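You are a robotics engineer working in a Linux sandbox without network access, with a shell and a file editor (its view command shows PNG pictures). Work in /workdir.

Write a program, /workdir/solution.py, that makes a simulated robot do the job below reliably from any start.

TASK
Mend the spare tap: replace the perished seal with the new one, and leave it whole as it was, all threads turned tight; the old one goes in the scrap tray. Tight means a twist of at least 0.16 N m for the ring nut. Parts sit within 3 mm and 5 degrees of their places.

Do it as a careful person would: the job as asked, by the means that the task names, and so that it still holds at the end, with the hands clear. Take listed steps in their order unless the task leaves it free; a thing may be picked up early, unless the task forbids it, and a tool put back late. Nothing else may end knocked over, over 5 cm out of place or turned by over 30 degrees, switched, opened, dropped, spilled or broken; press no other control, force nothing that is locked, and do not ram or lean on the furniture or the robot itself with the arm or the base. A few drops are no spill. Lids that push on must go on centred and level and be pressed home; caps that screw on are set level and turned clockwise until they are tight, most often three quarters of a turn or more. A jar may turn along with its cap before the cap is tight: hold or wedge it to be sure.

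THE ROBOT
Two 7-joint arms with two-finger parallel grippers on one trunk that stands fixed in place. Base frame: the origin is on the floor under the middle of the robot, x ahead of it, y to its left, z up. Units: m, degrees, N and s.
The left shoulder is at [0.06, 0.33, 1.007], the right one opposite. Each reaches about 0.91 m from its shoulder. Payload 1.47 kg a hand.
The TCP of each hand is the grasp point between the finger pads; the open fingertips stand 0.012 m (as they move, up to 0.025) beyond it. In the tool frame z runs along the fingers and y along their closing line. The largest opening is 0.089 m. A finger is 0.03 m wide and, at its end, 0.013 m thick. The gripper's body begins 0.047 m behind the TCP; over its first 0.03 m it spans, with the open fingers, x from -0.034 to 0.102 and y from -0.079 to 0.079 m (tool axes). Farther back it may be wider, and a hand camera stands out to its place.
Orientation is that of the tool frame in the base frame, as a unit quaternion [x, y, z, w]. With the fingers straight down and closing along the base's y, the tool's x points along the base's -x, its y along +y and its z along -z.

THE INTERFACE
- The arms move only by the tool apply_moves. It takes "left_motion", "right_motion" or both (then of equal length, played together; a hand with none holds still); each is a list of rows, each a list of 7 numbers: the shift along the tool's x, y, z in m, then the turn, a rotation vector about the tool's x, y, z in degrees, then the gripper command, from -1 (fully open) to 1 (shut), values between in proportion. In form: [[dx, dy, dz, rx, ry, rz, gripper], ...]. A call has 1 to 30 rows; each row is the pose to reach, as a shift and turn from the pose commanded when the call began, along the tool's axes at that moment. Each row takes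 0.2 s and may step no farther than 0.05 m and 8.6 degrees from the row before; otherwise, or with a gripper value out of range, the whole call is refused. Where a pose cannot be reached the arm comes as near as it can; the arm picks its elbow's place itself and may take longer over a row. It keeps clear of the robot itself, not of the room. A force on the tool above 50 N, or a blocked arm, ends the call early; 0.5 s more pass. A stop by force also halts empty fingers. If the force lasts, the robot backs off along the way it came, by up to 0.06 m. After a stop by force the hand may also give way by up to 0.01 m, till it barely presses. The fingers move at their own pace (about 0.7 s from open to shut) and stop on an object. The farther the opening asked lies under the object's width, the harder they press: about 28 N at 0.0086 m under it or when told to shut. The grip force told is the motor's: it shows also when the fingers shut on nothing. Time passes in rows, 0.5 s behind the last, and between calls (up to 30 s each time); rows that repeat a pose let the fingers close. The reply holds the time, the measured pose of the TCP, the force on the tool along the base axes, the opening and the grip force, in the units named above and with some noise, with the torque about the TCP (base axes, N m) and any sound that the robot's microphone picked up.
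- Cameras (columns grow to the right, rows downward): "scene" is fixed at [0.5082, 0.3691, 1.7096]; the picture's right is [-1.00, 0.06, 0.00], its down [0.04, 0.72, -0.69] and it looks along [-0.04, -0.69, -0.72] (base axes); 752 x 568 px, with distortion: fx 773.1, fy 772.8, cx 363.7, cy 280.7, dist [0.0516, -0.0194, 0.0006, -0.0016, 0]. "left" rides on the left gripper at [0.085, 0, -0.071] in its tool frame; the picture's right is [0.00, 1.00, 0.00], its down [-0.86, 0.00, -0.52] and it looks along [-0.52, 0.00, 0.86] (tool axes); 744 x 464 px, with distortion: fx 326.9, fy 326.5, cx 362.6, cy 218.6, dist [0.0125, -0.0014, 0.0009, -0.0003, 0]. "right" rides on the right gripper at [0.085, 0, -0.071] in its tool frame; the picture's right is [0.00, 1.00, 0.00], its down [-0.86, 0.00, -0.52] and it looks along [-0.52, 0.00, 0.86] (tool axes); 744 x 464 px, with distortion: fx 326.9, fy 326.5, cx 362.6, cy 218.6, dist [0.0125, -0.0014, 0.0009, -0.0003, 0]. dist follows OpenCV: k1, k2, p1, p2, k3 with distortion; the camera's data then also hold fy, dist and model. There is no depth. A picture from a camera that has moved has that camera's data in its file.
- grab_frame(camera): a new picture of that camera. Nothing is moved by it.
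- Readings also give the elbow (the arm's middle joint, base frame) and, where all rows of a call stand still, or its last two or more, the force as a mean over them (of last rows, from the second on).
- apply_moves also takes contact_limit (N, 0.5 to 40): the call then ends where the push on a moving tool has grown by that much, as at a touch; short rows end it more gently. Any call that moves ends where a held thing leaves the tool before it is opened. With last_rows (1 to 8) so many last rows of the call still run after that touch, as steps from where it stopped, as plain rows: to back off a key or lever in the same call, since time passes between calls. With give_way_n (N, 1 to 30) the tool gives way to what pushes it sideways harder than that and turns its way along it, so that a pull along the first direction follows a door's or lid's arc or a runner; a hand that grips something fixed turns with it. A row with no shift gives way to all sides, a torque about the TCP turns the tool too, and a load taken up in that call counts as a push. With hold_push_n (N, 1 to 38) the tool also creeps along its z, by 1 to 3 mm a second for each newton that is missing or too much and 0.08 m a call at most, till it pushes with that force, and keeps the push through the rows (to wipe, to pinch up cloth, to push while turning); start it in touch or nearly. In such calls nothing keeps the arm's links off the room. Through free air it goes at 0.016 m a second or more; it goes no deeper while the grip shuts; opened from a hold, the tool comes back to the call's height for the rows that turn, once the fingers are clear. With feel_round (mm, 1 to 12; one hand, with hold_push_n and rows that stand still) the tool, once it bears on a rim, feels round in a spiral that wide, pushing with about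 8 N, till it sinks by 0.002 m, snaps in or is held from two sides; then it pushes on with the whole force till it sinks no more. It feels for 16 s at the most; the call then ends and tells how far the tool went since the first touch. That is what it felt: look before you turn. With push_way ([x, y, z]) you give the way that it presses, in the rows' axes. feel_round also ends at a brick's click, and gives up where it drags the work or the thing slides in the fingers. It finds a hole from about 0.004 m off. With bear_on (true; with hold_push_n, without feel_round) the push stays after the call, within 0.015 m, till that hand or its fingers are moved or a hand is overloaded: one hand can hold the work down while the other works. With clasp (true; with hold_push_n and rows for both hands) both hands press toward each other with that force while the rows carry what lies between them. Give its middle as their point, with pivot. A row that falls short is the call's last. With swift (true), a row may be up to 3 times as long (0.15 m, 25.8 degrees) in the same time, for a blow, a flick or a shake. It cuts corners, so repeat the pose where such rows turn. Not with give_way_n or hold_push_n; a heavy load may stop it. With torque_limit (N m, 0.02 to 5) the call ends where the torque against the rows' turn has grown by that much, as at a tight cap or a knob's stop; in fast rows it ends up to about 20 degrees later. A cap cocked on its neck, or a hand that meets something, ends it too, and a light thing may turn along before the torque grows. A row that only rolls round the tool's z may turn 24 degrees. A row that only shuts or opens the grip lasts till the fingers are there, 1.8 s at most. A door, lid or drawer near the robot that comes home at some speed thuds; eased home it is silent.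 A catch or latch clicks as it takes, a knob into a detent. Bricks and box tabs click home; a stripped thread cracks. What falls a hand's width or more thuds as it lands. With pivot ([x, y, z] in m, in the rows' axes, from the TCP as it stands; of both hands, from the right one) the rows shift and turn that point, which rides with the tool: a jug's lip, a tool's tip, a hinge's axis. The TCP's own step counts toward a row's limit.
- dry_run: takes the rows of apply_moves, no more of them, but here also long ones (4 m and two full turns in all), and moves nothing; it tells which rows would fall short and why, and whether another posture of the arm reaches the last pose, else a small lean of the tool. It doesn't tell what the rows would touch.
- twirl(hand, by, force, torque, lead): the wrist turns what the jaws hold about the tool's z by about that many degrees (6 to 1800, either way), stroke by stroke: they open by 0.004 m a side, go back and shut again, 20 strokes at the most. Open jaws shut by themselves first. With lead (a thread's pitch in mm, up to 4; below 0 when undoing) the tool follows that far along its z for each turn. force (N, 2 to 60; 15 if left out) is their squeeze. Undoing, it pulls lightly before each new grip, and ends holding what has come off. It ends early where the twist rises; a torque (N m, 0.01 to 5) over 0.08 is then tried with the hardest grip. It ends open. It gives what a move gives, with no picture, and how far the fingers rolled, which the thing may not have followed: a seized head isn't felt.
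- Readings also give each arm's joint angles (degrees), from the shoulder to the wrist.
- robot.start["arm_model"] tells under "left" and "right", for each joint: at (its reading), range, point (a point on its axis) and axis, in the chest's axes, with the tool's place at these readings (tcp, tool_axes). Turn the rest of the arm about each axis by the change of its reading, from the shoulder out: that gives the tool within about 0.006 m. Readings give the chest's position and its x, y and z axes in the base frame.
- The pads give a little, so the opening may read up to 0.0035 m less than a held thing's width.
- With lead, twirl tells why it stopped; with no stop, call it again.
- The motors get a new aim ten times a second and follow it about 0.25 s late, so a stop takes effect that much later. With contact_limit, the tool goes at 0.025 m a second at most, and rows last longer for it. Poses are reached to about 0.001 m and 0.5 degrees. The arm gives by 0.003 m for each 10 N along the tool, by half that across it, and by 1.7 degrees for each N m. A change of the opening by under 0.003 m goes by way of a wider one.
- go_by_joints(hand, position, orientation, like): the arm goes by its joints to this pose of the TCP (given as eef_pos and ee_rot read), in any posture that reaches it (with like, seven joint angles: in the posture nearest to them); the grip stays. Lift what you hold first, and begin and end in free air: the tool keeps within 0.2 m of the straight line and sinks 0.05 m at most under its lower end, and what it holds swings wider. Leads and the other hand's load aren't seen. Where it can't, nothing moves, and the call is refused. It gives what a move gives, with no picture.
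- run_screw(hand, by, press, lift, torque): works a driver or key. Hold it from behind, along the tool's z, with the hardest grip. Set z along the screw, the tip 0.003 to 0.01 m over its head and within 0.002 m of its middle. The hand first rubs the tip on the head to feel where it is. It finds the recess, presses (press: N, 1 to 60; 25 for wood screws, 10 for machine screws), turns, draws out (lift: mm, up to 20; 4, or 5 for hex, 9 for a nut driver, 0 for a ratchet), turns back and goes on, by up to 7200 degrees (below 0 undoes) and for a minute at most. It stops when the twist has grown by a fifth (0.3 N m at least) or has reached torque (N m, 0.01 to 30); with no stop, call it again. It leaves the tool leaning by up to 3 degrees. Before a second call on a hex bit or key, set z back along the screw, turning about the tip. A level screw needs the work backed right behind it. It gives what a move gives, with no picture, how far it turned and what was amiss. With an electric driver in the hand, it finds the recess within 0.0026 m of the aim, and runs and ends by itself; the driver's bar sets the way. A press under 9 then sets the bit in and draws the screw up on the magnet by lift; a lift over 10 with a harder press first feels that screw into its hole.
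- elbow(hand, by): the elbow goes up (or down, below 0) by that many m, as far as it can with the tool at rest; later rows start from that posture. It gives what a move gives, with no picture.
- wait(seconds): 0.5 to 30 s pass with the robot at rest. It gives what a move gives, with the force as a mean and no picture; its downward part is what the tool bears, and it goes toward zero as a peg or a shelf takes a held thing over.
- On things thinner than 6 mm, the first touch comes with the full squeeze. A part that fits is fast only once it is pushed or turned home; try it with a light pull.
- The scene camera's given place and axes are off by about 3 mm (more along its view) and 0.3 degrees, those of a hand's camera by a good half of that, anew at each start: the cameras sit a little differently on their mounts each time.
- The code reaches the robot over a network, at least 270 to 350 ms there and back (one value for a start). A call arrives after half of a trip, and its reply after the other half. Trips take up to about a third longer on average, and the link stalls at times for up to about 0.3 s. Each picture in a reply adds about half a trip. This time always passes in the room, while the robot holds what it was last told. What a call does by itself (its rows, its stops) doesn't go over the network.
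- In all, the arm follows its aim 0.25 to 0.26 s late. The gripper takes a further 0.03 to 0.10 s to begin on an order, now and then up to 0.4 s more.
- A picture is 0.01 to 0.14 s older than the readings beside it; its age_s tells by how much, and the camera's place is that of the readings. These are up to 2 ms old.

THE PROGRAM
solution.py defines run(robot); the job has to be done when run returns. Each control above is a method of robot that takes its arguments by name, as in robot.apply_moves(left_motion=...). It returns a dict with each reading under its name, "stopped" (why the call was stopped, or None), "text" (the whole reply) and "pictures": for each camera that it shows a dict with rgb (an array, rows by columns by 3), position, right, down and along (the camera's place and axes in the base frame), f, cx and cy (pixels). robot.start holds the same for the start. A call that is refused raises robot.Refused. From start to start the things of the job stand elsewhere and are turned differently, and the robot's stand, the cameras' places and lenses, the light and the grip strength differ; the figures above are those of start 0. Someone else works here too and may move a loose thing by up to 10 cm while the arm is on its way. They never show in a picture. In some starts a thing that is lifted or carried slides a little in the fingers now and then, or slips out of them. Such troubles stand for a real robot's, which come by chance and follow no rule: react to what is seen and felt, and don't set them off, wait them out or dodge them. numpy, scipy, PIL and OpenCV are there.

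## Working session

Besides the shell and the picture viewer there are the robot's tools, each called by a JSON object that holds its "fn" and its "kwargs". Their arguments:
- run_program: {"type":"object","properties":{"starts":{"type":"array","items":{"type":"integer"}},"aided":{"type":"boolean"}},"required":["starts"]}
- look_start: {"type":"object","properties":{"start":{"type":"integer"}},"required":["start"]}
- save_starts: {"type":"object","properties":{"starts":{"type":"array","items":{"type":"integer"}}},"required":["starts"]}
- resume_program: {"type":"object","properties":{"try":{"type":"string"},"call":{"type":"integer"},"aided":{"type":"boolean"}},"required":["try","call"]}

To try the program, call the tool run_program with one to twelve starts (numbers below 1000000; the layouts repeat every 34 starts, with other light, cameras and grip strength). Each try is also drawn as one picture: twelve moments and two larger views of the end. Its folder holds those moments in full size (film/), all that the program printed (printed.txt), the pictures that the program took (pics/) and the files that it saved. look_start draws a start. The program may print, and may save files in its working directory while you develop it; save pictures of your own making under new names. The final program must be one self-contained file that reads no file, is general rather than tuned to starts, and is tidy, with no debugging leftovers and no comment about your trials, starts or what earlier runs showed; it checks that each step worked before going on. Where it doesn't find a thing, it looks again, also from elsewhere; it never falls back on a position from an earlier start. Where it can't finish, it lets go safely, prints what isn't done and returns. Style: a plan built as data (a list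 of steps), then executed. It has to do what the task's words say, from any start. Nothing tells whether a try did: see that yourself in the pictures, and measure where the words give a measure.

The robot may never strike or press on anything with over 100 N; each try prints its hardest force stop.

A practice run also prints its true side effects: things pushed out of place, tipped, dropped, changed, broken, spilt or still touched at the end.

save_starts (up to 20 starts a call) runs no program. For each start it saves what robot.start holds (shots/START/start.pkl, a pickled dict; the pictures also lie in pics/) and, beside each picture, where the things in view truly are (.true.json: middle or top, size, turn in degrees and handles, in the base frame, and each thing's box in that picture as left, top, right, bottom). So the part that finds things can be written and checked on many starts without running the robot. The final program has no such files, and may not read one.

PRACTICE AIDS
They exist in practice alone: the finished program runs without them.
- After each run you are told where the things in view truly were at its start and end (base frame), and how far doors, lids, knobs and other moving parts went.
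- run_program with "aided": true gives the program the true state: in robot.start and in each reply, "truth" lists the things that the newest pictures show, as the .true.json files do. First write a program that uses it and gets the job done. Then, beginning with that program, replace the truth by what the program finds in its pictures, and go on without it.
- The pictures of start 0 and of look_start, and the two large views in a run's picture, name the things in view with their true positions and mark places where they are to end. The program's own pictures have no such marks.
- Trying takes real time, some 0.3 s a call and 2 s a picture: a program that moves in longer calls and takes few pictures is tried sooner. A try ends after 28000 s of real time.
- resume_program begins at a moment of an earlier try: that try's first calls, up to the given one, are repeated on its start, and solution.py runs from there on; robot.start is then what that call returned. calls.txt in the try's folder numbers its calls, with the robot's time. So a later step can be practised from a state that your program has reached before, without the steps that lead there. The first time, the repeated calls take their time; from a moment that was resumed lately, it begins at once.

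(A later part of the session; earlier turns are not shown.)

```bash
cd /workdir; cat src/a_geom.py src/c_parts.py src/d_arm.py
```

```text
"""Mends the spare tap: strips it, changes the seal and puts it together again."""
from contextlib import suppress
from copy import copy
from dataclasses import dataclass, field
from functools import cached_property, lru_cache
from itertools import combinations, islice, product, takewhile

import cv2
import numpy as np
from scipy import ndimage
from scipy.optimize import least_squares
from scipy.spatial.transform import Rotation


class Setback(Exception):
    """A step went wrong in a way that another go may mend."""


# ---------------------------------------------------------------- geometry

UP = np.array([0.0, 0.0, 1.0])


def turn(degrees):
    """Rotation matrix of a rotation vector."""
    return cv2.Rodrigues(np.radians(degrees, dtype=float))[0]


def pose(position=(0, 0, 0), axes=np.eye(3)):
    matrix = np.eye(4)
    matrix[:3, :3], matrix[:3, 3] = axes, position
    return matrix


def nudge(six):
    """Pose of a shift (m) and a rotation vector (degrees)."""
    return pose(six[:3], turn(six[3:]))


def nudges(sixes, frame):
    """Movements of the base frame for many shifts and turns, given about a frame's origin along its axes."""
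    moves = np.tile(np.eye(4), (len(sixes), 1, 1))
    moves[:, :3, :3], moves[:, :3, 3] = Rotation.from_rotvec(sixes[:, 3:], degrees=True).as_matrix(), sixes[:, :3]
    return frame @ moves @ np.linalg.inv(frame)


def six_of(matrix):
    return np.r_[matrix[:3, 3], Rotation.from_matrix(matrix[:3, :3]).as_rotvec(degrees=True)]


def apply(matrix, points):
    return points @ matrix[:3, :3].T + matrix[:3, 3]


def unit(vectors):
    return vectors / (np.linalg.norm(vectors, axis=-1, keepdims=True) + 1e-12)


def raised(matrix, by):
    return pose(UP * by) @ matrix


def heading(degrees):
    angle = np.radians(degrees)
    return np.stack([np.cos(angle), np.sin(angle), 0 * angle], -1)


def bearing(vector):
    return np.degrees(np.arctan2(vector[1], vector[0]))


def wrap(degrees):
    return (degrees + 180) % 360 - 180


def upright(position, yaw=0.0):
    return pose(position, turn(UP * yaw))


def tilt_of(matrix):
    return np.degrees(np.arccos(np.clip(matrix[2, 2], -1, 1)))


FINGERS_DOWN = np.diag([1.0, -1.0, -1.0])


def tool(position, yaw, lean=0.0):
    """Tool pose with the camera towards yaw and the fingers leaning that way."""
    return pose(position, turn(UP * yaw) @ turn([0, -lean, 0]) @ FINGERS_DOWN)


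def swing_and_yaw(matrix):
    """Splits a tool's orientation into its lean (a rotation vector) and its yaw."""
    back = -matrix[:3, 2]
    axis = np.cross(UP, back)
    size = np.linalg.norm(axis)
    swing = axis / max(size, 1e-9) * np.degrees(np.arctan2(size, back[2]))
    return swing, bearing(turn(-swing) @ matrix[:3, 0])


def grid(centre, half, step):
    """A level square of points round the centre."""
    ticks = np.arange(-round(half / step), round(half / step) + 1) * step
    x, y = np.meshgrid(ticks, ticks, indexing="ij")
    return np.stack([x, y, 0 * x], -1) + centre


def blur(image, sigma):
    return cv2.GaussianBlur(image, (0, 0), sigma)


# ---------------------------------------------------------------- the tap and its parts

@dataclass(eq=False)
class Thing:
    """Something on the worktop. Its frame lies at the bottom of its bore, with x along its lever or tube."""

    name: str
    shape: Shape
    bulk: list              # upright columns (x, y, radius, top) that enclose it
    width: float = 0.0      # where the fingers hold it
    bite: float = 0.0       # height of the fingertips over its underside
    seat: float = 0.0       # height of its place on the tap over the worktop
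    round: bool = True
    rests: list = field(default_factory=lambda: [np.eye(4)])    # the ways it can lie, the upright one first
    snaps: bool = False     # whether it is a push fit
    pose: np.ndarray = None
    yaw: float = 0.0        # its heading on the tap

    @property
    def middle(self):
        return apply(self.pose, self.shape.middle)

    @property
    def tipped(self):
        return tilt_of(self.pose) > 40

    def columns(self, where):
        """Upright columns (x, y, radius, top) in the base frame that enclose the thing at that pose."""
        if tilt_of(where) > 40:
            return np.insert(apply(where, self.shape.spots[:120]) + UP * 0.002, 2, 0.005, 1)
        bulk = np.array(self.bulk)
        tops = apply(where, bulk[:, [0, 1, 3]])
        return np.c_[tops[:, :2], bulk[:, 2], tops[:, 2] + bulk[:, 2] * np.sin(np.radians(tilt_of(where)))]


POST_TOP, SPINDLE_TOP = 0.133, 0.167
THREAD_PITCH, THREAD_LENGTH, TIGHT = 0.0015, 0.009, 0.16
TUBE_RISE, TUBE_GRIP = 17, np.array([0.055, 0, 0.030])
TRAY_HALF, TRAY_FLOOR, TRAY_RIM = (0.06, 0.045), 0.004, 0.022


def ring(colour, inner, outer, height):
    return colour, lathe((inner, 0.5), (outer, 0.5), (outer, height), (inner, height))


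def tap_body():
    shape = Shape(("red", lathe((0, 3), (53.5, 3), (53.5, 13), (45, 22), (33.5, 25), (33.5, 36), (0, 36))),
                  ("chrome", lathe((0, 36), (24, 36), (24, 60), (0, 60))),
                  ("brass", lathe((0, 60), (15.5, 60), (15.5, 112), (17, 112), (17, 133), (0, 133))),
                  ("blue", lathe((0, 133), (14.5, 133), (14.5, 143.5), (0, 143.5))),
                  ("white", block((-4.4, -4.4, 143.5), (4.4, 4.4, 168))))
    bulk = [(0, 0, 0.056, 0.03), (0, 0, 0.033, 0.04), (0, 0, 0.024, 0.06), (0, 0, 0.017, 0.143), (0, 0, 0.007, SPINDLE_TOP),
            (-0.06, 0, 0.007, 0.025), *((-0.074, y, 0.007, 0.025) for y in (0, -0.014, -0.028, -0.042))]
    return Thing("tap", shape, bulk, round=False)


def scrap_tray():
    angles = np.add.outer([0, 90, 180, 270], [0, 30, 60, 90]).ravel()
    corners = np.repeat([[1, 1, 0], [-1, 1, 0], [-1, -1, 0], [1, -1, 0]], 4, 0) * [0.0485, 0.0335, 0]
    outer, inner = corners + heading(angles) * 0.0115, corners + heading(angles) * 0.0085
    rows = [outer / 100, outer, outer + UP * TRAY_RIM, inner + UP * TRAY_RIM, inner + UP * 0.006, inner / 100 + UP * 0.004]
    bulk = [(x, y, 0.003, TRAY_RIM) for x in np.linspace(-0.057, 0.057, 11) for y in np.linspace(-0.042, 0.042, 8)
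            if abs(x) > 0.056 or abs(y) > 0.041]
    return Thing("scrap tray", Shape(("yellow", np.array(rows))), bulk, round=False)


def grounded(shape, axes):
    """The pose that has a shape, so turned, touch a level floor under its middle."""
    return pose(np.r_[-(axes @ shape.middle)[:2], -(shape.faces @ axes[2]).min()], axes)


def lying(shape, *downs):
    """Poses of a shape on the floor, with each of these directions of it pointing down."""
    return [grounded(shape, Rotation.align_vectors(-UP, down)[0].as_matrix()) for down in downs]


def plain_ring(name, colour, bite, seat, inner=18, outer=24, height=8):
    shape = Shape(ring(colour, inner, outer, height))
    return Thing(name, shape, [(0, 0, outer / 1000, height / 1000)], outer / 500, bite, seat,
                 rests=[np.eye(4), *lying(shape, (0, 1, 0))])


def make_parts():
    dot = lathe((0, 25), (2.3, 25), (2.3, 26), (0, 26), sides=12)
    handle = Shape(("chrome", lathe((0, 0), (19, 0), (18.3, 21.5), (9, 24.3), (0, 25.3))),
                   ("chrome", apply(nudge([0.012, 0, 0, 0, -7.7, 0]), block((0, -8, 17.5), (77, 8, 22.5)))),
                   ("blue", dot + [0, 0.004, 0]), ("red", dot - [0, 0.004, 0]))
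    shroud = Shape((["white"] + ["chrome"] * 3 + ["white"] * 3,
                    lathe((25.5, 0), (28, 0), (28, 25), (22, 31), (8.5, 31), (8.5, 26), (25.5, 22))))
    spout = Shape(ring("chrome", 18, 24.5, 42), ("chrome", pipe(10.5, (22, 0, 20.5), (63, 0, 23.5))),
                  ("chrome", pipe(10.5, (59, 0, 22.7), (140.5, 0, 55.3), round_end=True)),
                  ("chrome", pipe(11, (140.5, 0, 15), (140.5, 0, 47))))
    lever = [(x, 0, 0.012, 0.033) for x in (0.025, 0.042, 0.059, 0.076)]
    tube = [(x, 0, 0.012, 0.026 + 0.3 * x) for x in np.arange(0.035, 0.145, 0.015)]
    parts = [
        Thing("handle", handle, [(0, 0, 0.019, 0.03), *lever], 0.038, 0.003, 0.153, False,
              lying(handle, (0, 0, -1), (0.13, 1, 0), (0.13, -1, 0), (-0.08, 0, 1)), snaps=True),
        Thing("shroud", shroud, [(0, 0, 0.028, 0.031)], 0.056, 0.005, 0.120,
              rests=lying(shroud, (0, 0, -1), (0, 0, 1), (0, 1, 0)), snaps=True),
        plain_ring("ring nut", "brass", 0.003, 0.1185, 18.2, 23, 14),
        plain_ring("slip ring", "white", 0.0015, 0.110),
        Thing("spout", spout, [(0, 0, 0.0245, 0.042), *tube], 0.021, 0.0, 0.068, False,
              lying(spout, (0.12, 0, -1), (0.1, 1, 0), (0.1, -1, 0), (-0.145, 0, 1))),
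        plain_ring("old seal", "brown", 0.0012, 0.060),
        plain_ring("new seal", "blue", 0.0015, 0.060),
    ]
    return {part.name: part for part in parts}


def grips(part):
    """Ways to hold an upright part: (cost, tool pose in the part's frame)."""
    if part.name == "spout":
        tube = turn([0, -TUBE_RISE, 0])[:, 0]
        for roll in 0, -12, 12, -24, 24:
            yield abs(roll) * 2e-4, pose(TUBE_GRIP, turn(tube * roll)) @ tool(UP * 0.014, 180)
        return
    ways = product(range(0, 360, 15), (0, 15, 30, 55)) if part.round else product((0, -20, 20), (0, -20, 20))
    for yaw, lean in ways:
        # The fingers' lowest corner goes where the pads cover most of the part's flank.
        side = np.copysign(0.015, lean)
        corner = -0.004 / np.tan(np.radians(2 * lean)) if lean else -side
        at_corner = tool(heading(yaw) * corner + UP * part.bite, yaw, lean)
        cost = abs(lean) * 2e-4 + (0 if part.round else abs(yaw) * 3e-5)
        yield cost, at_corner @ pose([side, 0, -fingertip(part.width)])


def pinches(part):
    """Ways to take hold of a part that has fallen over: (width, tool pose in the part's frame)."""
    if part.name == "handle":
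        places = [(0.005, [0.046, 0, 0.025], turn([0, -7.7, 0]) @ turn([90, 0, 0])), (part.width, UP * 0.012, np.eye(3))]
    elif part.name == "spout":
        places = [(part.width, TUBE_GRIP, turn([0, -TUBE_RISE, 0]) @ turn([spin, 0, 0])) for spin in range(0, 180, 15)]
    else:
        places = [(part.width, part.shape.middle * [0, 0, 0.8], turn(UP * spin)) for spin in range(0, 180, 10)]
    for (width, centre, axes), flip, pitch in product(places, (0, 180), range(0, 360, 12)):
        grip = pose(centre, axes @ turn([0, pitch, 0]) @ turn(UP * flip)) @ pose(UP * (0.008 - fingertip(width)))
        x, y, z = apply(np.linalg.inv(grip), part.shape.spots).T
        beside = (abs(x) < 0.018) & (abs(y) > width / 2 + 0.003) & (z < fingertip(width) + 0.003)
        if not beside.any() and z.min() > -0.04:
            yield width, grip


# ---------------------------------------------------------------- the arm

WIDEST = 0.089


def fingertip(opening):
    """How far the fingertips stand beyond the TCP; they swing on links of 55 mm."""
    return np.sqrt(0.055 ** 2 - (opening / 2 - 0.009) ** 2) - 0.030


@lru_cache
def hand_points(opening):
    """Points that fill the hand, in the tool frame."""
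    gap = opening / 2
    halves = [
        ((-0.015, 0.015), (gap, gap + 0.013), (-0.015, fingertip(opening))),
        ((-0.018, 0.018), (gap, gap + 0.032), (-0.047, -0.018)),
        ((-0.034, 0.034), (0, 0.06 + 0.2 * opening), (-0.13, -0.047)),
        ((0.073, 0.112), (0, 0.022), (-0.10, -0.06)),
        ((-0.065, 0.08), (0, 0.03), (-0.13, -0.087)),
        ((-0.05, 0.05), (0, 0.05), (-0.22, -0.13)),
    ]
    points = []
    for box in halves:
        spacing = 0.014 if box[2][1] > -0.08 else 0.03
        ticks = [np.linspace(low, high, int(np.ceil((high - low) / spacing)) + 1) for low, high in box]
        points += [point for point in product(*ticks) if any(v in ends for v, ends in zip(point, box))]
    return np.r_[points, np.multiply(points, [1, -1, 1])]


@lru_cache(4)
def finger_shape(opening):
    gap, tip = opening * 500, fingertip(opening) * 1000
    halves = [block((-15, gap, -18), (15, gap + 13, tip)), block((-17, gap, -55), (17, gap + 30, -18))]
    return Shape(*(("black", rows) for half in halves for rows in (half, half * [-1, -1, 1])))


class Arm:
    """One arm. It keeps track of the commanded pose, from which all rows count."""

    ROLL_LIMIT = 168

    def __init__(self, robot, side):
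        self.robot, self.side, self.reply = robot, side, robot.start
        self.model = {name: np.array(value) for name, value in robot.start["arm_model"][side].items()}
        self.chest = pose(robot.start["chest position"], np.transpose(robot.start["chest axes"]))
        self.shoulder = apply(self.chest, self.model["point"][1])
        self.hand_sign = 1 if side == "right" else -1
        self.aim = self.measured
        self.command = -1.0
        self.camera = np.linalg.inv(self.measured) @ View(robot.start["pictures"][side]).given
        self.mount = np.eye(4)

    def reading(self, name):
        return np.array(self.reply[f"{self.side}_{name}"])

    @property
    def measured(self):
        return pose(self.reading("eef_pos"), Rotation.from_quat(self.reading("ee_rot")).as_matrix())

    @property
    def opening(self):
        return float(self.reading("opening"))

    @property
    def force(self):
        return self.reading("mean force" if f"{self.side}_mean force" in self.reply else "force")

    @property
    def wrist_roll(self):
        """The last joint's angle, clockwise from above."""
        return self.hand_sign * self.reading("joint angles")[6]

    def azimuth(self, position):
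        return bearing(position - self.shoulder)

    def twist(self, target):
        """The hand's yaw against the plane of the arm, which the last joint has to supply."""
        return wrap(swing_and_yaw(target)[1] - self.azimuth(target[:3, 3]))

    def wrist(self, target):
        """The wrist's centre: behind the hand and set off towards the shoulder."""
        along = target[:3, 2]
        behind = target[:3, 3] - 0.247 * along
        aside = np.cross(np.cross(along, self.shoulder - behind), along)
        return behind + 0.076 * aside / np.linalg.norm(aside)

    def stretch(self, target):
        """How far the wrist has to be from the shoulder; at 0.649 the arm is straight."""
        return np.linalg.norm(self.wrist(target) - self.shoulder)

    def reaches(self, target):
        wrist = self.wrist(target) - self.shoulder
        return (np.linalg.norm(wrist) < 0.64 and np.hypot(*wrist[:2]) > 0.17
                and abs(self.twist(target)) < self.ROLL_LIMIT)

    def drawn_in(self, target):
        """The pose moved towards the shoulder until the arm is long enough for it."""
        for _ in range(40):
            if self.stretch(target) > 0.64:
                target = pose(heading(self.azimuth(target[:3, 3])) * -0.005) @ target
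        return target

    def look(self):
        """A picture from the hand's camera, with the hand's pose at that moment."""
        view = View(self.robot.grab_frame(camera=self.side)["pictures"][self.side], self.mount)
        view.hand, view.opening = view.given @ np.linalg.inv(self.camera), self.opening
        return view

    def send(self, rows, **options):
        """Plays rows; tells whether a limit given in the options ended them."""
        motion = [[float(value) for value in (*row, self.command)] for row in rows]
        self.reply = self.robot.apply_moves(**{f"{self.side}_motion": motion}, **options)
        stopped, last = self.reply["stopped"], np.array(rows[-1])
        if stopped and "contact_limit" in options and "row's line" in stopped:
            reached = six_of(np.linalg.inv(self.aim) @ self.measured)
            last *= reached[:3] @ last[:3] / (last[:3] @ last[:3])
            self.aim = self.aim @ nudge(last)
            return True
        self.aim = self.aim @ nudge(last)
        error = six_of(np.linalg.inv(self.aim) @ self.measured)
        astray = np.linalg.norm(error[:3]) > 0.012 or np.linalg.norm(error[3:]) > 5
        if stopped or astray or "hold_push_n" in options:
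            self.aim = self.measured
        elif len(rows) > 2 and np.allclose(rows[-1], rows[-3]) and np.linalg.norm(self.force) < 3:
            self.aim = self.aim @ nudge(0.4 * error)
        if stopped and "torque_limit" in options and "torque grew" in stopped:
            return True
        if stopped or (astray and not options):
            raise Setback(stopped or "the arm fell short")
        return False

    def between(self, start, end, pace):
        """Poses from start to end, turning the way that the last joint allows."""
        (swing, yaw), (last_swing, _) = swing_and_yaw(start), swing_and_yaw(end)
        way = end[:3, 3] - start[:3, 3]
        by = self.twist(end) - self.twist(start) + self.azimuth(end[:3, 3]) - self.azimuth(start[:3, 3])
        count = int(max(np.linalg.norm(way) / pace, (abs(by) + np.linalg.norm(last_swing - swing)) / 8)) + 1
        return [pose(start[:3, 3] + t * way, turn(swing + t * (last_swing - swing))) @ tool(0, yaw + t * by)
                for t in np.arange(1, count + 1) / count]

    def move(self, *targets, pace=0.03, rest=2, **options):
        poses = [self.aim]
        for target in targets:
            poses += self.between(poses[-1], target, pace)
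        poses = poses[1:] + poses[-1:] * rest
        while poses:
            rows = [six_of(np.linalg.inv(self.aim) @ each) for each in poses[:30]]
            rows = list(takewhile(lambda row: np.linalg.norm(row[3:]) < 165, rows))
            if self.send(rows, **options):
                return True
            poses = poses[len(rows):]
        return False

    def feel(self, target, limit):
        """Moves gently; tells whether something stopped the hand."""
        return self.move(target, pace=0.004, contact_limit=limit)

    def roll(self, degrees, advance=0.0, pace=23, **options):
        """Turns clockwise about the tool's axis while advancing along it."""
        count = int(abs(degrees) / pace) + 1
        shares = [*np.arange(1, count + 1) / count, 1, 1]
        return self.send([np.array([0, 0, advance, 0, 0, degrees]) * share for share in shares], **options)

    def ask_opening(self, opening):
        self.command = float(np.clip(1 - 2 * opening / WIDEST, -1, 1))

    def set_opening(self, opening):
        self.ask_opening(opening)
        self.send([np.zeros(6)])

    def change_posture(self, target, like):
        orientation = Rotation.from_matrix(target[:3, :3]).as_quat()
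        self.reply = self.robot.go_by_joints(hand=self.side, position=target[:3, 3].tolist(),
                                             orientation=orientation.tolist(), like=[float(q) for q in like])
        self.aim = self.measured
        if self.reply["stopped"]:
            raise Setback(self.reply["stopped"])

    def linkage(self, joints):
        """The tool's pose and each joint's point and axis at these readings."""
        model, link, points, axes = self.model, self.chest, [], []
        for point, axis, change in zip(model["point"], model["axis"], joints - model["at"]):
            points.append(apply(link, point))
            axes.append(link[:3, :3] @ axis)
            link = link @ pose(point, turn(axis * change)) @ pose(-point)
        return link @ pose(model["tcp"], model["tool_axes"].T), np.array(points), np.array(axes)

    def follow(self, joints, target, rounds=3):
        """The joints that reach the target with the least movement, as the arm's own control finds them."""
        for _ in range(rounds):
            hand, points, axes = self.linkage(joints)
            error = np.r_[target[:3, 3] - hand[:3, 3], cv2.Rodrigues(target[:3, :3] @ hand[:3, :3].T)[0].ravel()]
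            jacobian = np.r_[np.cross(axes, hand[:3, 3] - points).T, axes.T]
            change = np.degrees(jacobian.T @ np.linalg.solve(jacobian @ jacobian.T + 1e-5 * np.eye(6), error))
            joints = joints + change / max(1, abs(change).max() / 15)
        return joints

    def elbow_out(self, joints, path):
        """How far the elbow will stand out beyond the shoulder along a path."""
        most = -np.inf
        for target in path:
            joints = self.follow(joints, target)
            most = max(most, self.hand_sign * (self.shoulder - self.linkage(joints)[1][3])[1])
        return most

    def tuck(self, *targets):
        """Swivels the elbow so that it stays in on the way to these poses."""
        path = [self.aim]
        for target in targets:
            path += self.between(path[-1], target, 0.05)
        now = self.reading("joint angles")
        if self.elbow_out(now, path) < 0.02 and abs(now[2]) < 55:
            return
        swivels = [[now]]
        for way in 1, -1:
            steps = [now]
            for _ in range(5):
                steps = [*steps, self.follow(steps[-1] + way * np.array([-15, 0, 15, 0, 0, 0, 0]), self.aim, 6)]
                swivels.append(steps)
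        best = min(swivels, key=lambda steps: max(self.elbow_out(steps[-1], path), 0.005)
                   + 1e-3 * len(steps) + 1e-3 * max(abs(steps[-1][2]) - 40, 0))
        with suppress(self.robot.Refused):
            for joints in best[1:]:
                self.change_posture(path[0], joints)

    def unfold(self, target):
        """Goes to a pose with the elbow up and the last joint mid-range."""
        half = self.hand_sign * self.azimuth(target[:3, 3]) / 2
        self.change_posture(target, self.follow(np.array([half, -15, half, 80, 0, 90, 0]), target, 20))
```

```bash
cd /workdir; cat src/b_view.py src/bb_shape.py
```

```text
# ---------------------------------------------------------------- pictures

class View:
    """A white-balanced picture with the camera that took it."""

    def __init__(self, picture, mount=np.eye(4)):
        axes = np.transpose([picture["right"], picture["down"], picture["along"]])
        self.given = pose(picture["position"], axes)
        self.pose = self.given @ mount
        self.focal = np.array([picture["f"], picture["fy"]])
        self.middle = np.array([picture["cx"], picture["cy"]])
        self.dist = picture["dist"]
        self.hand = self.opening = None     # of the hand that carries the camera
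        rgb = picture["rgb"].astype(np.float32)
        light = rgb.mean(2, keepdims=True)
        exposed = (light[..., 0] > 25) & (light[..., 0] < 235)
        self.rgb = rgb / np.median((rgb / (light + 1e-3))[exposed], 0)
        self.shade = np.log(self.rgb.mean(2) + 15)

    def project(self, points):
        local = (points - self.pose[:3, 3]) @ self.pose[:3, :3]
        x, y = np.moveaxis(local[..., :2] / np.maximum(local[..., 2:], 1e-3), -1, 0)
        k1, k2, p1, p2, _ = self.dist
        r = np.minimum(x * x + y * y, 3)
        gain = 1 + k1 * r + k2 * r * r + 2 * p1 * y + 2 * p2 * x
        return np.stack([x * gain + p2 * r, y * gain + p1 * r], -1) * self.focal + self.middle

    def shows(self, points):
        pixels = self.project(points)
        return ((pixels > 2) & (pixels < np.array(self.shade.shape[::-1]) - 3)).all(-1)

    def sample(self, image, points, outside=0.0):
        """The image's values where a two-dimensional array of points shows."""
        pixels = self.project(points).astype(np.float32)
        return cv2.remap(image, pixels, None, cv2.INTER_LINEAR, borderValue=[outside] * 3)

    def texture(self, points):
        """The fine grain on a grid of points, with strong edges damped."""
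        flat = self.sample(self.shade, points, np.nan)
        return np.tanh(np.nan_to_num(blur(flat, 0.8) - blur(flat, 3)) / 0.08)

    @cached_property
    def tints(self):
        """How much each pixel is of each colour, from 0 to 1."""
        r, g, b = cv2.split(blur(self.rgb, 0.7))
        warmth = (r - b) / (r + 20)
        amounts = {
            "red": np.minimum((r - g) / (r + 20) - 0.2, 0.6 - 1.6 * (g - b) / (abs(r - b) + 10)) / 0.25,
            "blue": ((b - r) / (b + 20) - 0.15) / 0.3,
            "yellow": np.minimum((g - b) / (g + 20) - 0.2, (g - 0.55 * r) / (r + 20) * 3) / 0.3,
            "brass": np.maximum(np.minimum((g - b) / (g + 20) - 0.03, g / 200 - 0.3) / 0.15, (g - 180) / 30),
            "brown": np.minimum(warmth - 0.1, 0.8 - g / (r + 1)) / 0.1,
            "white": np.minimum((g - 85) / 50, 2.5 - 10 * abs(warmth)),
        }
        amounts["chrome"] = amounts["white"]
        return {colour: np.clip(amount, 0, 1) for colour, amount in amounts.items()}

    @cached_property
    def edges(self):
        """Edges as vectors at twice their angle, so that both senses agree; sharp first, then ever wider."""
        soft = np.sqrt(blur(self.rgb, 0.7) + 10)
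        slopes = ((cv2.Sobel(soft, -1, 1, 0) + 1j * cv2.Sobel(soft, -1, 0, 1)) ** 2).mean(2)
        slopes /= cv2.dilate(abs(slopes), np.ones((3, 3))) + 2.0
        sharp = np.dstack([slopes.real, slopes.imag]).astype(np.float32)
        return [blur(sharp, sigma) * np.hypot(1, sigma / 0.9) for sigma in (0.4, 1.2, 2.5)]

    def without(self, faces):
        """The view with no edge and no colour where these faces show."""
        cover = np.zeros(self.shade.shape, np.uint8)
        for corners in np.rint(self.project(faces[self.shows(faces).any(1)])).astype(np.int32):
            cv2.fillConvexPoly(cover, corners, 1)
        free = 1 - cv2.dilate(cover, np.ones((7, 7)))
        rest = copy(self)
        rest.edges = [layer * free[..., None] for layer in self.edges]
        rest.tints = {colour: layer * free for colour, layer in self.tints.items()}
        return rest


def likeness(first, second):
    """Local correlation of two textures."""
    spread = (blur(first * first, 4) + 0.01) * (blur(second * second, 4) + 0.01)
    return blur(first * second, 4) / np.sqrt(spread)


def find_stand(views, radius=0.053):
    """Where most views agree on the red stand of the tap, or None."""
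    step, best, where = 0.005, 1.15, None
    size = 2 * round(radius / step) - 1
    disc = cv2.getStructuringElement(cv2.MORPH_ELLIPSE, (size, size)).astype(np.float32)
    reds = [view.tints["red"] for view in views]
    for height in np.arange(0.6, 1.15, 0.01):
        points = grid([0.55, 0, height], 0.65, step)
        shares = [cv2.filter2D(view.sample(red, points), -1, disc / disc.sum()) for view, red in zip(views, reds)]
        votes = np.sqrt(np.maximum(shares, 0)).sum(0)
        if votes.max() > best:
            best, where = votes.max(), points.reshape(-1, 3)[votes.argmax()]
    return where


def texture_matches(views, centre, step, reach, half=14):
    """Pairs of (view, ray) that meet on the same speck of the worktop."""
    points = grid(centre, 0.26, step)
    flats = [view.texture(points) for view in views]
    wide = half + reach
    spots = range(wide, len(points) - wide, 2 * half)
    for (a, b), i, j in product(combinations(range(len(views)), 2), spots, spots):
        patch = flats[a][i - half:i + half + 1, j - half:j + half + 1]
        if not patch.all():
            continue
        window = flats[b][i - wide:i + wide + 1, j - wide:j + wide + 1]
        score = cv2.matchTemplate(window, patch, cv2.TM_CCOEFF_NORMED)
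        u, v = np.unravel_index(score.argmax(), score.shape)
        if score[u, v] > 0.65 and 0 < min(u, v) and max(u, v) < 2 * reach:
            low, top, high = np.transpose([score[u - 1:u + 2, v], score[u, v - 1:v + 2]])
            shift = np.array([u, v]) - reach + (low - high) / (2 * (low + high - 2 * top))
            ends = (views[a], points[i, j]), (views[b], points[i, j] + np.r_[shift, 0] * step)
            yield [(view.given, apply(np.linalg.inv(view.pose), point)) for view, point in ends]


def calibrate(views, centre):
    """The hand camera's error on its mount and the worktop's height."""
    unknown = np.r_[np.zeros(6), centre[2]]
    for step, reach in (0.002, 12), (0.0012, 4):
        matches = list(texture_matches(views, np.r_[centre[:2], unknown[6]], step, reach))
        if len(matches) < 25:
            raise Setback("the pictures of the worktop do not agree")
        given, rays = (np.array([[end[k] for end in match] for match in matches]) for k in (0, 1))

        def gaps(x):
            cameras = given @ nudge(x[:6])
            ways = np.einsum("nkij,nkj->nki", cameras[..., :3, :3], rays)
            hits = cameras[..., :3, 3] + ways * ((x[6] - cameras[..., 2, 3]) / ways[..., 2])[..., None]
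            return np.r_[(hits[:, 0] - hits[:, 1])[:, :2].ravel() / 0.0004, x[:3] / 0.002, x[3:6] / 0.3]

        for loss in "soft_l1", "cauchy":
            unknown = least_squares(gaps, unknown, loss=loss, x_scale=[1e-3] * 3 + [0.2] * 3 + [1e-3]).x
        for view in views:
            view.pose = view.given @ nudge(unknown[:6])
    return nudge(unknown[:6]), unknown[6]


class Worktop:
    """A map of the bare worktop: the places whose grain two views agree on."""

    STEP = 0.002

    def __init__(self, views, centre):
        self.points = grid(centre, 0.5, self.STEP)
        grains = [view.texture(self.points) for view in views]
        pairs = list(combinations(range(len(views)), 2))
        agreement = np.array([likeness(grains[a], grains[b]) for a, b in pairs])
        means = np.array([(grains[a] + grains[b]) / 2 for a, b in pairs])
        self.grain = np.take_along_axis(means, agreement.argmax(0)[None], 0)[0]
        bare = ndimage.binary_closing(agreement.max(0) > 0.65, iterations=3)
        self.bare = ndimage.binary_opening(bare, iterations=5)
        self.margin = self.headroom = None

    def read(self, layer, points):
        cells = np.rint((points[..., :2] - self.points[0, 0, :2]) / self.STEP).astype(int)
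        return layer[tuple(np.moveaxis(cells.clip(0, len(layer) - 1), -1, 0))]

    def complete(self, columns, shoulder):
        """Counts in what known things hide; the air before the worktop's edge is free for the hand."""
        known = self.bare.copy()
        for x, y, radius, _ in columns:
            known |= np.hypot(self.points[..., 0] - x, self.points[..., 1] - y) < radius + 0.03
        pieces, _ = ndimage.label(ndimage.binary_closing(known, iterations=5))
        middle = len(known) // 2
        known = pieces == pieces[middle, middle]
        outward = (self.points - shoulder) * [1, 1, 0]
        distance = np.linalg.norm(outward, axis=-1)
        before = np.any([self.read(known, shoulder + outward * k) for k in np.arange(1, 4, 0.15)], 0)
        free = known | (before & (distance < distance[middle, middle]))
        self.margin, self.headroom = (self.depth(area) for area in (known, free))

    def depth(self, area):
        """How far each place lies inside an area; negative outside."""
        return (ndimage.distance_transform_edt(area) - ndimage.distance_transform_edt(~area)) * self.STEP


# ---------------------------------------------------------------- shapes and how they show in pictures

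def lathe(*profile, sides=36):
    """Rows of corners of a turned body, from its profile (radius, height) in mm."""
    round_about = heading(np.linspace(0, 360, sides, endpoint=False))
    return np.array([max(radius, 0.1) * round_about + UP * height for radius, height in profile]) / 1000


def block(low, high):
    """Rows of corners of a box between two corners in mm."""
    square = np.array([[1, -1, 0], [1, 1, 0], [-1, 1, 0], [-1, -1, 0]])
    rows = np.array([square * size + UP * level for size, level in ((0.01, -1), (1, -1), (1, 1), (0.01, 1))])
    return (np.add(high, low) + rows * np.subtract(high, low)) / 2000


def pipe(radius, start, end, round_end=False):
    """Rows of corners of a round bar between two points in mm."""
    way = np.subtract(end, start)
    dome = heading(np.array([0, 30, 60, 90]))[:, :2] if round_end else np.array([[1, 0], [0, 0]])
    rows = lathe((0, 0), (radius, 0), *(dome * radius + [0, np.linalg.norm(way)]), sides=20)
    return apply(pose(np.divide(start, 1000), Rotation.align_vectors(way, UP)[0].as_matrix()), rows)


class Shape:
    """A surface of four-cornered faces, made from bodies (colour, rows of corners)."""

    def __init__(self, *bodies):
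        faces, colours, ends, pairs = [], [], [], []
        for colour, rows in bodies:
            beside, above = np.roll(rows, -1, 1), np.roll(rows, -1, 0)
            index = len(colours) + np.arange(rows[..., 0].size).reshape(rows.shape[:2])
            faces += [*np.stack([rows, beside, np.roll(beside, -1, 0), above], 2).reshape(-1, 4, 3)]
            colours += [*np.repeat(np.broadcast_to(colour, len(rows)), rows.shape[1])]
            for axis, other in enumerate((beside, above)):
                ends += [*np.stack([rows, other], 2).reshape(-1, 2, 3)]
                pairs += [*np.stack([index, np.roll(index, 1, axis)], 2).reshape(-1, 2)]
        self.faces, self.colours, ends = np.array(faces), np.array(colours), np.array(ends)
        spans = np.cross(self.faces[:, 2] - self.faces[:, 0], self.faces[:, 3] - self.faces[:, 1])
        self.normals = unit(spans)
        counts = np.ceil(np.linalg.norm(ends[:, 1] - ends[:, 0], axis=1) / 0.0045 - 0.1).astype(int)
        shares = np.concatenate([(np.arange(count) + 0.5) / count for count in counts])[:, None]
        starts, ways = np.repeat(ends[:, 0], counts, 0), np.repeat(ends[:, 1] - ends[:, 0], counts, 0)
        self.marks, self.strokes = starts + shares * ways, ways / np.repeat(counts, counts)[:, None]
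        self.pairs = np.repeat(pairs, counts, 0)
        dice, areas = np.random.default_rng(0), np.linalg.norm(spans, axis=1)
        self.spotted = dice.choice(len(areas), 300, p=areas / areas.sum())
        self.spots = np.einsum("nk,nki->ni", dice.dirichlet([1.5] * 4, 300), self.faces[self.spotted])
        self.middle = self.spots.mean(0)


def hidden(view, points, things):
    """Which points lie behind a face of the things (shape, pose)."""
    pixels = view.project(points)
    gone = np.zeros(len(points), bool)
    for shape, where in things:
        faces, normals = apply(where, shape.faces), shape.normals @ where[:3, :3].T
        corners, levels = view.project(faces), (faces[:, 0] * normals).sum(1)
        near = ((corners.max(1) > pixels.min(0)) & (corners.min(1) < pixels.max(0))).all(1)
        near &= normals @ view.pose[:3, 3] > levels
        corners = corners[near]
        covered = points @ normals[near].T < levels[near] - 0.0006
        for start, end in zip(corners.transpose(1, 0, 2), np.roll(corners, -1, 1).transpose(1, 0, 2)):
            outward = (end - start) @ [[0, 1], [-1, 0]]
            covered &= pixels @ outward.T <= (start * outward).sum(1)
        gone |= covered.any(1)
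    return gone


class Outline:
    """The edges and colours that a shape at a pose should show in one view, with other things before it."""

    def __init__(self, view, shape, where, others=None):
        self.view = view
        normals = shape.normals @ where[:3, :3].T
        sight = unit(view.pose[:3, 3] - apply(where, shape.faces.mean(1)))
        facing = (normals * sight).sum(1)
        # Bare metal is bright only where it mirrors the ceiling rather than the dark worktop.
        mirrored = np.clip((2 * facing * normals[:, 2] - sight[:, 2]) / 0.3, 0.15, 1)
        light = np.where(np.isin(shape.colours, ("chrome", "brass")), mirrored, 1) * (facing > 0)
        one, other = shape.pairs.T
        crease = (normals[one] * normals[other]).sum(1) < 0.85
        contrast = np.maximum(abs(light[one] - light[other]), 0.5 * crease * np.minimum(light[one], light[other]))
        shown = np.flatnonzero(contrast > 0.07)
        lit = np.flatnonzero((light * (facing > 0.2))[shape.spotted] > 0.7)
        marks, spots = apply(where, shape.marks[shown]), apply(where, shape.spots[lit])
        points, count = np.r_[marks, spots], len(marks)
        seen = own = ~hidden(view, points, [(shape, where)])
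        if others is not None:
            seen = own & view.shows(points) & ~hidden(view, points, others)
        along = (view.project(marks + shape.strokes[shown] @ where[:3, :3].T) - view.project(marks)) @ [1, 1j]
        weights, across = contrast[shown] * abs(along), -(along / (abs(along) + 1e-9)) ** 2
        self.whole, self.part = weights[own[:count]].sum(), weights[seen[:count]].sum()
        self.marks = marks[seen[:count]]
        self.wanted = (np.c_[across.real, across.imag] * weights[:, None])[seen[:count]]
        colours = shape.colours[shape.spotted[lit]]
        self.spots = {colour: spots[seen[count:] & (colours == colour)] for colour in set(colours[seen[count:]])}

    def thinned(self):
        """The outline with just enough points for a wide search."""
        weights = np.linalg.norm(self.wanted, axis=1)
        kept = np.searchsorted(np.cumsum(weights), (np.arange(60) + 0.5) / 60 * weights.sum())
        self.marks, self.wanted = self.marks[kept], unit(self.wanted[kept]) * self.part / 60
        self.spots = {colour: spots[::4] for colour, spots in self.spots.items()}
        return self

    def match(self, moves, width):
        """For each movement, the length of outline that lies on edges, and the share of the colours that show."""
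        def at(image, points):
            return self.view.sample(image, points @ moves[:, :3, :3].transpose(0, 2, 1) + moves[:, None, :3, 3])

        if len(self.marks) < 5:
            return np.zeros((2, len(moves)))
        edges = np.einsum("nki,ki->n", at(self.view.edges[width], self.marks), self.wanted)
        colours = sum(at(self.view.tints[colour], spots).sum(1) for colour, spots in self.spots.items())
        return np.array([edges, 0 * edges + colours * self.part / max(sum(map(len, self.spots.values())), 1)])


@dataclass
class Sighting:
    """How well a shape at a pose agrees with the pictures, each from 0 to about 1."""

    pose: np.ndarray
    edges: float
    colour: float
    visible: float

    @property
    def merit(self):
        return (self.edges + 0.4 * self.colour) * min(1.0, 1.6 * self.visible) * min(1.0, 0.4 + 2 * self.colour)


def agreement(outlines, moves, width):
    """The agreement of edges and of colours for each movement."""
    total = sum(outline.part for outline in outlines) + 1e-9
    return np.concatenate([sum(outline.match(batch, width) for outline in outlines)
                           for batch in np.array_split(moves, len(moves) // 2000 + 1)], 1) / total


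def fit(views, shape, where, spread, others, axes=np.eye(3)):
    """Settles a shape on the pictures' edges; spread is the doubt about its shifts and turns along the axes."""
    dice, spread = np.random.default_rng(0), np.array(spread, float)
    frame = pose(apply(where, shape.middle), axes)
    mean, scatter, found = np.zeros(6), np.eye(6), where
    for width, rounds in (2, 3), (1, 3), (0, 7):
        outlines = [Outline(view, shape, found, others(view)) for view in views]
        undo = where @ np.linalg.inv(found)
        for _ in range(rounds):
            tries = dice.multivariate_normal(mean, scatter, 25 * np.count_nonzero(spread) ** 2 // 2 + 30)
            edges, colour = agreement(outlines, nudges(tries * spread, frame) @ undo, width)
            best = tries[np.argsort(edges + 0.1 * colour - 0.004 * (tries ** 2).sum(1))[-len(tries) // 7:]]
            scatter = 0.1 * scatter + 0.9 * (best - mean).T @ (best - mean) / len(best)
            mean = best.mean(0)
        found = nudges(mean[None] * spread, frame)[0] @ where
    outlines = [Outline(view, shape, found, others(view)) for view in views]
    visible = max(outline.part / (outline.whole + 1e-9) for outline in outlines)
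    return Sighting(found, *agreement(outlines, np.eye(4)[None], 0)[:, 0], visible)


def candidates(views, shape, starts, reach, step=0.005):
    """The likeliest distinct poses among the starts, each shifted about the level by up to reach."""
    shifts = grid(np.zeros(3), reach, step).reshape(-1, 3)
    moves = nudges(np.c_[shifts, 0 * shifts], np.eye(4))
    ranked = []
    for where in starts:
        edges, colour = agreement([Outline(view, shape, where).thinned() for view in views], moves, 2)
        merits = edges + 0.4 * colour
        ranked += [(merits[index], moves[index] @ where) for index in np.argsort(merits)[-40:]]
    kept = []
    for _, where in sorted(ranked, key=lambda each: -each[0]):
        spots = apply(where, shape.spots[:20])
        if all(abs(spots - other).max() > 0.018 for other in kept):
            kept.append(spots)
            yield where
```

```bash
cd /workdir; cat src/e_bench.py src/f_scout.py
```

```text
# ---------------------------------------------------------------- the bench

class Bench:
    """What is known of the things on the worktop, and how pictures put that right."""

    def __init__(self):
        self.parts, self.tap, self.tray = make_parts(), tap_body(), scrap_tray()
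        self.worktop = None

    @property
    def axis(self):
        """The point of the worktop under the tap's post."""
        return self.tap.pose[:3, 3]

    def things(self, *but):
        every = self.tap, self.tray, *self.parts.values()
        return [thing for thing in every if thing not in but and thing.pose is not None]

    def columns(self, *but):
        return np.concatenate([thing.columns(thing.pose) for thing in self.things(*but)])

    def seat(self, part):
        return upright(self.axis + UP * part.seat, part.yaw)

    def height(self, part):
        return part.pose[2, 3] - self.axis[2]

    def off_axis(self, thing):
        return np.inf if thing.pose is None else np.hypot(*(thing.pose[:3, 3] - self.axis)[:2])

    def on_post(self, part):
        return self.off_axis(part) < 0.025 and self.height(part) > 0.05

    def seated(self, part):
        """Whether the part lies level at its place; the nut may still be up on its thread."""
        slack = 0.0035 + THREAD_LENGTH * (part.name == "ring nut")
        return self.on_post(part) and tilt_of(part.pose) < 6 and self.height(part) < part.seat + slack

    def in_tray(self, part):
        offset = apply(np.linalg.inv(self.tray.pose), part.middle)
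        return (abs(offset[:2]) < np.subtract(TRAY_HALF, 0.02)).all() and offset[2] < 0.015

    def screens(self, view, thing):
        """Everything else that may hide a thing in a view, as (shape, pose)."""
        return [(each.shape, each.pose) for each in self.things(thing)] + [(finger_shape(view.opening), view.hand)]

    def settle(self, views, thing, where, spread, axes=np.eye(3)):
        """Fits a thing near a pose; spread is the doubt in mm and degrees."""
        spread = np.multiply(spread, [0.001] * 3 + [1] * 3)
        return fit(views, thing.shape, where, spread, lambda view: self.screens(view, thing), axes)

    def accept(self, thing, sightings):
        """Believes the best sighting if it is convincing."""
        note_sighting(thing, max(sightings, key=lambda sighting: sighting.merit, default=None))
        convincing = [sighting for sighting in sightings if sighting.merit > 0.6 and sighting.edges > 0.33]
        if convincing:
            thing.pose = max(convincing, key=lambda sighting: sighting.merit).pose
        return bool(convincing)

    # ------------------------------------------------------------ on the worktop

    def on_worktop(self, views, thing, where):
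        """A sighting near a pose on the worktop; the thing may also lean on something."""
        turns = 0 if thing.round and abs(where[2, 2]) > 0.9 else 3
        flat = self.settle(views, thing, where, [2.5, 2.5, 0.7, 0, 0, turns])
        if flat.edges > 0.5 or flat.merit < 0.35:
            return flat
        leaning = self.settle(views, thing, raised(flat.pose, 0.003), [3, 3, 3, 8, 8, turns])
        return leaning if leaning.edges > flat.edges + 0.12 and self.possible(thing, leaning.pose) else flat

    def possible(self, thing, where):
        """Whether a thing can lie there: neither in the air, nor in the worktop, nor beyond its edge."""
        lowest = apply(where, thing.shape.faces)[..., 2].min() - self.axis[2]
        within = self.worktop is None or self.worktop.read(self.worktop.margin, apply(where, thing.shape.middle)) > -0.03
        return within and -0.003 < lowest < 0.04

    def search(self, views, thing, starts, reach, step, count):
        """Whether the pictures show the thing within reach of one of these poses, leaving out all that is known."""
        def known(view):
            faces = np.concatenate([apply(where, shape.faces) for shape, where in self.screens(view, thing)])
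            return faces[faces[..., 2].max(1) > self.axis[2] + 0.007]

        likely = candidates([view.without(known(view)) for view in views], thing.shape, starts, reach, step)
        likely = (where for where in likely if self.possible(thing, where))
        return self.accept(thing, [self.on_worktop(views, thing, where) for where in islice(likely, count)])

    def seek(self, views, thing, centre, reach):
        """Whether the pictures show the thing, lying in any way, round that point of the worktop."""
        views = [view for view in views if view.shows(centre)]
        starts = [upright(centre, yaw) @ rest for rest in thing.rests
                  for yaw in ([0] if thing.round and abs(rest[2, 2]) > 0.9 else range(0, 360, 6))]
        return bool(views) and self.search(views, thing, starts, reach, 0.005, 8)

    def confirm(self, views, thing):
        """Whether the pictures show the thing where it is thought to be."""
        if self.on_post(thing):
            return self.accept(thing, [self.settle(views, thing, thing.pose, [0.7, 0.7, 1, 0, 0, 3 * (not thing.round)])])
        return thing.pose is not None and self.search(views, thing, [thing.pose], 0.008, 0.002, 1)

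    # ------------------------------------------------------------ on the post

    def along_post(self, views, part):
        """Whether the pictures show the part on the post, at its place or caught higher up."""
        yaw, turns = (0, 0) if part.round else (bearing(part.pose[:3, 0]), 3)
        home = self.settle(views, part, upright(self.axis + UP * part.seat, yaw), [0.7, 0.7, 1, 0, 0, turns])
        starts = [upright(self.axis + UP * height, yaw) @ pose(axes=turn(heading(way) * tilt))
                  for height in np.arange(part.seat + 0.003, SPINDLE_TOP + 0.004, 0.004)
                  for tilt, way in ((0, 0), *product([15], range(0, 360, 60)))]
        caught = [self.settle(views, part, where, [1.5, 1.5, 2, 5, 5, turns])
                  for where in islice(candidates(views, part.shape, starts, 0.005), 4)]
        caught = [each for each in caught if each.merit > home.merit + 0.12 and each.pose[2, 3] > home.pose[2, 3] + 0.003]
        return self.accept(part, [home, *caught])

    def sight_heading(self, views, part):
        """Whether the pictures show which way the seated spout or handle points."""
        starts = [self.seat(part) @ upright(0, yaw) for yaw in range(0, 360, 5)]
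        where = next(candidates(views, part.shape, starts, 0))
        return self.accept(part, [self.settle(views, part, where, [0.7, 0.7, 0.7, 0, 0, 2])])

    def sight_post(self, view, held):
        """Moves the tap, with what is on it, to where this picture shows the top of its post."""
        top = UP * POST_TOP
        sighting = self.settle([view], self.tap, self.tap.pose, [1, 1, 0, 0.3, 0.3, 0])
        shift = (apply(sighting.pose, top) - apply(self.tap.pose, top)) * [1, 1, 0]
        note_post(self, shift, sighting)
        if sighting.edges > 0.25 and np.linalg.norm(shift) < 0.004:
            for thing in self.tap, *filter(self.on_post, self.things(self.tap, held)):
                thing.pose = pose(shift) @ thing.pose

    def in_fingers(self, view, part):
        """Whether the picture shows the held part, which may have slid or tipped between the pads."""
        axes, turns = view.hand[:3, :3], 2 * (not part.round)
        steady = self.settle([view], part, part.pose, [1.5, 0.7, 1, 0, 0, turns], axes)
        tipped = [self.settle([view], part, part.pose, [size, 0.7, size, size / 2, 2 * size, turns * size / 2], axes)
                  for size in ((2.5,) if steady.edges > 0.5 else (2.5, 5, 8))]
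        tipped = [each for each in tipped if each.edges > steady.edges + 0.03
                  and np.linalg.norm(six_of(np.linalg.inv(part.pose) @ each.pose)[3:]) > 3.5]
        return self.accept(part, [steady, *tipped])

    def take_stock(self, views, stand):
        """Finds the tap with the parts on it and the things beside it, and maps the worktop."""
        parts = self.parts
        self.tap.pose = upright(stand)
        for name, spread in ("tap", 5), ("shroud", 1.5):
            thing = parts.get(name, self.tap)
            sighting = self.settle(views, thing, self.seat(thing), [spread, spread, 0, 0, 0, 0])
            self.tap.pose = raised(sighting.pose, -thing.seat)
        for part in parts.values():
            if part.round and part.name != "new seal":
                part.pose = self.seat(part)
        for part in parts["handle"], parts["spout"]:
            if not self.sight_heading(views, part):
                raise Setback(f"the tap's {part.name} is not to be seen")
            part.yaw = bearing(part.pose[:3, 0])
            part.pose = self.seat(part)
        self.tap.pose = upright(self.axis, parts["spout"].yaw)
        points = grid(self.axis + UP * 0.008, 0.4, 0.004)
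        for thing in self.tray, parts["new seal"]:
            shades = np.sort([view.sample(view.tints[thing.shape.colours[0]], points) for view in views], 0)
            peak = points.reshape(-1, 3)[blur(shades[-3], 5).argmax()]
            self.seek(views, thing, peak - UP * 0.008, 0.03)
        self.worktop = Worktop(views, self.axis)


# ---------------------------------------------------------------- finding room and finding things

@dataclass
class Option:
    """One way of doing something: the poses that the hand must take, and how its fingers stand."""

    cost: float
    hands: list
    width: float
    play: float = 0.014
    room: float = -np.inf


class Scout:
    """Moves the working arm about the bench without touching anything, and looks for things."""

    def __init__(self, robot):
        self.bench = Bench()
        self.arms = [Arm(robot, side) for side in ("left", "right")]
        self.held = self.hold = None    # the part in the fingers and its pose in the tool frame
        self.width = 0.056              # of the part that the fingers hold, held last or are about to hold
        self.wary = False               # whether the step in hand has already gone wrong once
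        self.stances = []               # where pictures have been taken from

    def gaps(self, points, but=None):
        """How far each point is beside and above each column."""
        columns = self.bench.columns(but, self.held)
        beside = np.linalg.norm(points[:, None, :2] - columns[:, :2], axis=-1) - columns[:, 2]
        return beside, points[:, None, 2] - columns[:, 3]

    def clearance(self, hand, opening, but):
        points, worktop = apply(hand, hand_points(opening)), self.bench.worktop
        forearm = self.arm.wrist(hand) + heading(self.arm.azimuth(hand[:3, 3]) - 90 * self.arm.hand_sign) * 0.11
        unknown = worktop.read(worktop.headroom, np.r_[points, [forearm]]).min() - 0.01
        return min(np.maximum(*self.gaps(points, but)).min(), unknown)

    def over(self, hand):
        """The pose straight over this one from which the hand and its load can travel."""
        points = hand_points(self.width)
        if self.held:
            points = np.r_[points, apply(self.hold, self.held.shape.spots)]
        points = apply(hand, points)
        beside, above = self.gaps(points)
        floor = self.bench.axis[2] + 0.078 - points[:, 2].min()
        return raised(hand, max(floor, (0.009 - above[beside < 0.05]).max(initial=0)))

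    def usable(self, hand):
        return self.arm.reaches(hand) and self.arm.reaches(self.over(hand))

    def strain(self, hand):
        """A small cost that keeps the arm away from its limits."""
        return 0.002 * (self.arm.twist(hand) / 180) ** 2 + 0.1 * max(self.arm.stretch(hand) - 0.53, 0)

    def best(self, options, but):
        """The option that leaves the most room for the least cost; one without poses if none is within reach."""
        ample, top, chosen = 0.015, -np.inf, Option(0, [], self.width)
        for option in sorted(options, key=lambda option: option.cost):
            if ample - option.cost <= top:
                break
            if all(map(self.usable, option.hands)):
                option.room = min(ample, *(self.clearance(hand, option.width + option.play, but) for hand in option.hands))
                worth = option.room + 3 * min(option.room, 0) - option.cost
                if worth > top:
                    top, chosen = worth, option
        return chosen

    def travel(self, target):
        """Goes to a pose no higher than the things on the way make it necessary."""
        path = [self.arm.aim, *self.arm.between(self.arm.aim, target, 0.03)]
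        level = np.array([each[2, 3] for each in path])
        needed = np.array([self.over(raised(each, self.bench.axis[2] - each[2, 3]))[2, 3] for each in path])
        needed[[0, -1]] = np.maximum(needed, level)[[0, -1]]
        heights = np.minimum(np.maximum.accumulate(needed), np.maximum.accumulate(needed[::-1])[::-1])
        way = [self.arm.drawn_in(raised(each, by)) for each, by in zip(path, heights - level)]
        if heights[0] > level[0] + 0.002:
            self.arm.move(way[0])
        self.arm.tuck(target, raised(target, -0.07))
        self.arm.move(*way[1:], target, pace=0.02 if self.held else 0.04)

    def look(self):
        view = self.arm.look()
        self.stances.append(view.pose[:3, 3])
        if self.held:
            self.held.pose = view.hand @ self.hold
        return view

    def face(self, point, thing, leans=(0, 20, 40)):
        """Whether the camera could be brought to bear on that point, from a side not tried lately."""
        around = point + heading(np.arange(0, 360, 60)) * 0.045 + UP * 0.01
        ahead = np.array([0, -0.18, 1]) * (0.27 - 0.6 * (point - self.bench.axis)[2])
        options = []
        for yaw, lean in product(range(0, 360, 30), leans):
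            hand = self.over(tool(point - apply(tool(0, yaw, lean) @ self.arm.camera, ahead), yaw, lean))
            eye = (hand @ self.arm.camera)[:3, 3]
            sights = np.linspace(around, eye, 25).reshape(-1, 3)
            blocked = (np.maximum(*self.gaps(sights, thing)).min(1) < 0).reshape(25, -1).any(0).mean()
            fresh = min([np.linalg.norm(eye - other) for other in self.stances[-5:]] + [0.12])
            options.append(Option(0.012 * blocked - 0.1 * fresh + 0.5 * self.strain(hand), [hand], self.width))
        chosen = self.best(options, None)
        if chosen.room > 0.005:
            self.travel(chosen.hands[0])
        return chosen.room > 0.005

    def look_twice(self, point, thing, **how):
        return [self.look() for _ in range(2) if self.face(point, thing, **how)]

    def inspect(self, thing):
        """Whether a thing is where it is thought to be, or at least on the post if it was over that."""
        bench = self.bench
        if bench.confirm([self.look()], thing):
            return True
        if bench.off_axis(thing) > 0.06 or bench.height(thing) < 0.05:
            return False
        views = self.look_twice(bench.axis + UP * 0.12, thing, leans=(0, 55))
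        return bool(views) and bench.along_post(views, thing)

    def hunt(self, thing):
        """Looks over ever farther patches of the worktop, from two sides each."""
        bench = self.bench
        last = bench.axis if thing.pose is None else np.r_[thing.middle[:2], bench.axis[2]]
        patches = sorted(grid(last, 0.4, 0.2).reshape(-1, 3), key=lambda patch: np.linalg.norm(patch - last))
        for patch in patches[:21]:
            if bench.worktop.read(bench.worktop.margin, patch) > -0.08:
                if bench.seek(self.look_twice(patch, thing), thing, patch, 0.125):
                    return
        if not bench.seated(thing):
            raise Setback(f"the {thing.name} is nowhere to be seen")

    def locate(self, thing):
        if self.bench.seated(thing) and not self.wary:
            self.bench.sight_post(self.look(), None)
        elif not self.inspect(thing):
            self.hunt(thing)

    def arrive(self, thing, choose):
        """Goes over the hand's pose chosen for a thing, and chooses anew if the thing turns out to be elsewhere."""
        for _ in range(4):
            hand, was = choose(), thing.pose
            self.travel(self.over(hand))
            self.locate(thing)
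            if abs(apply(thing.pose, thing.shape.spots) - apply(was, thing.shape.spots)).max() < 0.008:
                hand = thing.pose @ np.linalg.inv(was) @ hand
                self.travel(self.over(hand))
                return hand
        raise Setback(f"the {thing.name} is hard to make out")
```

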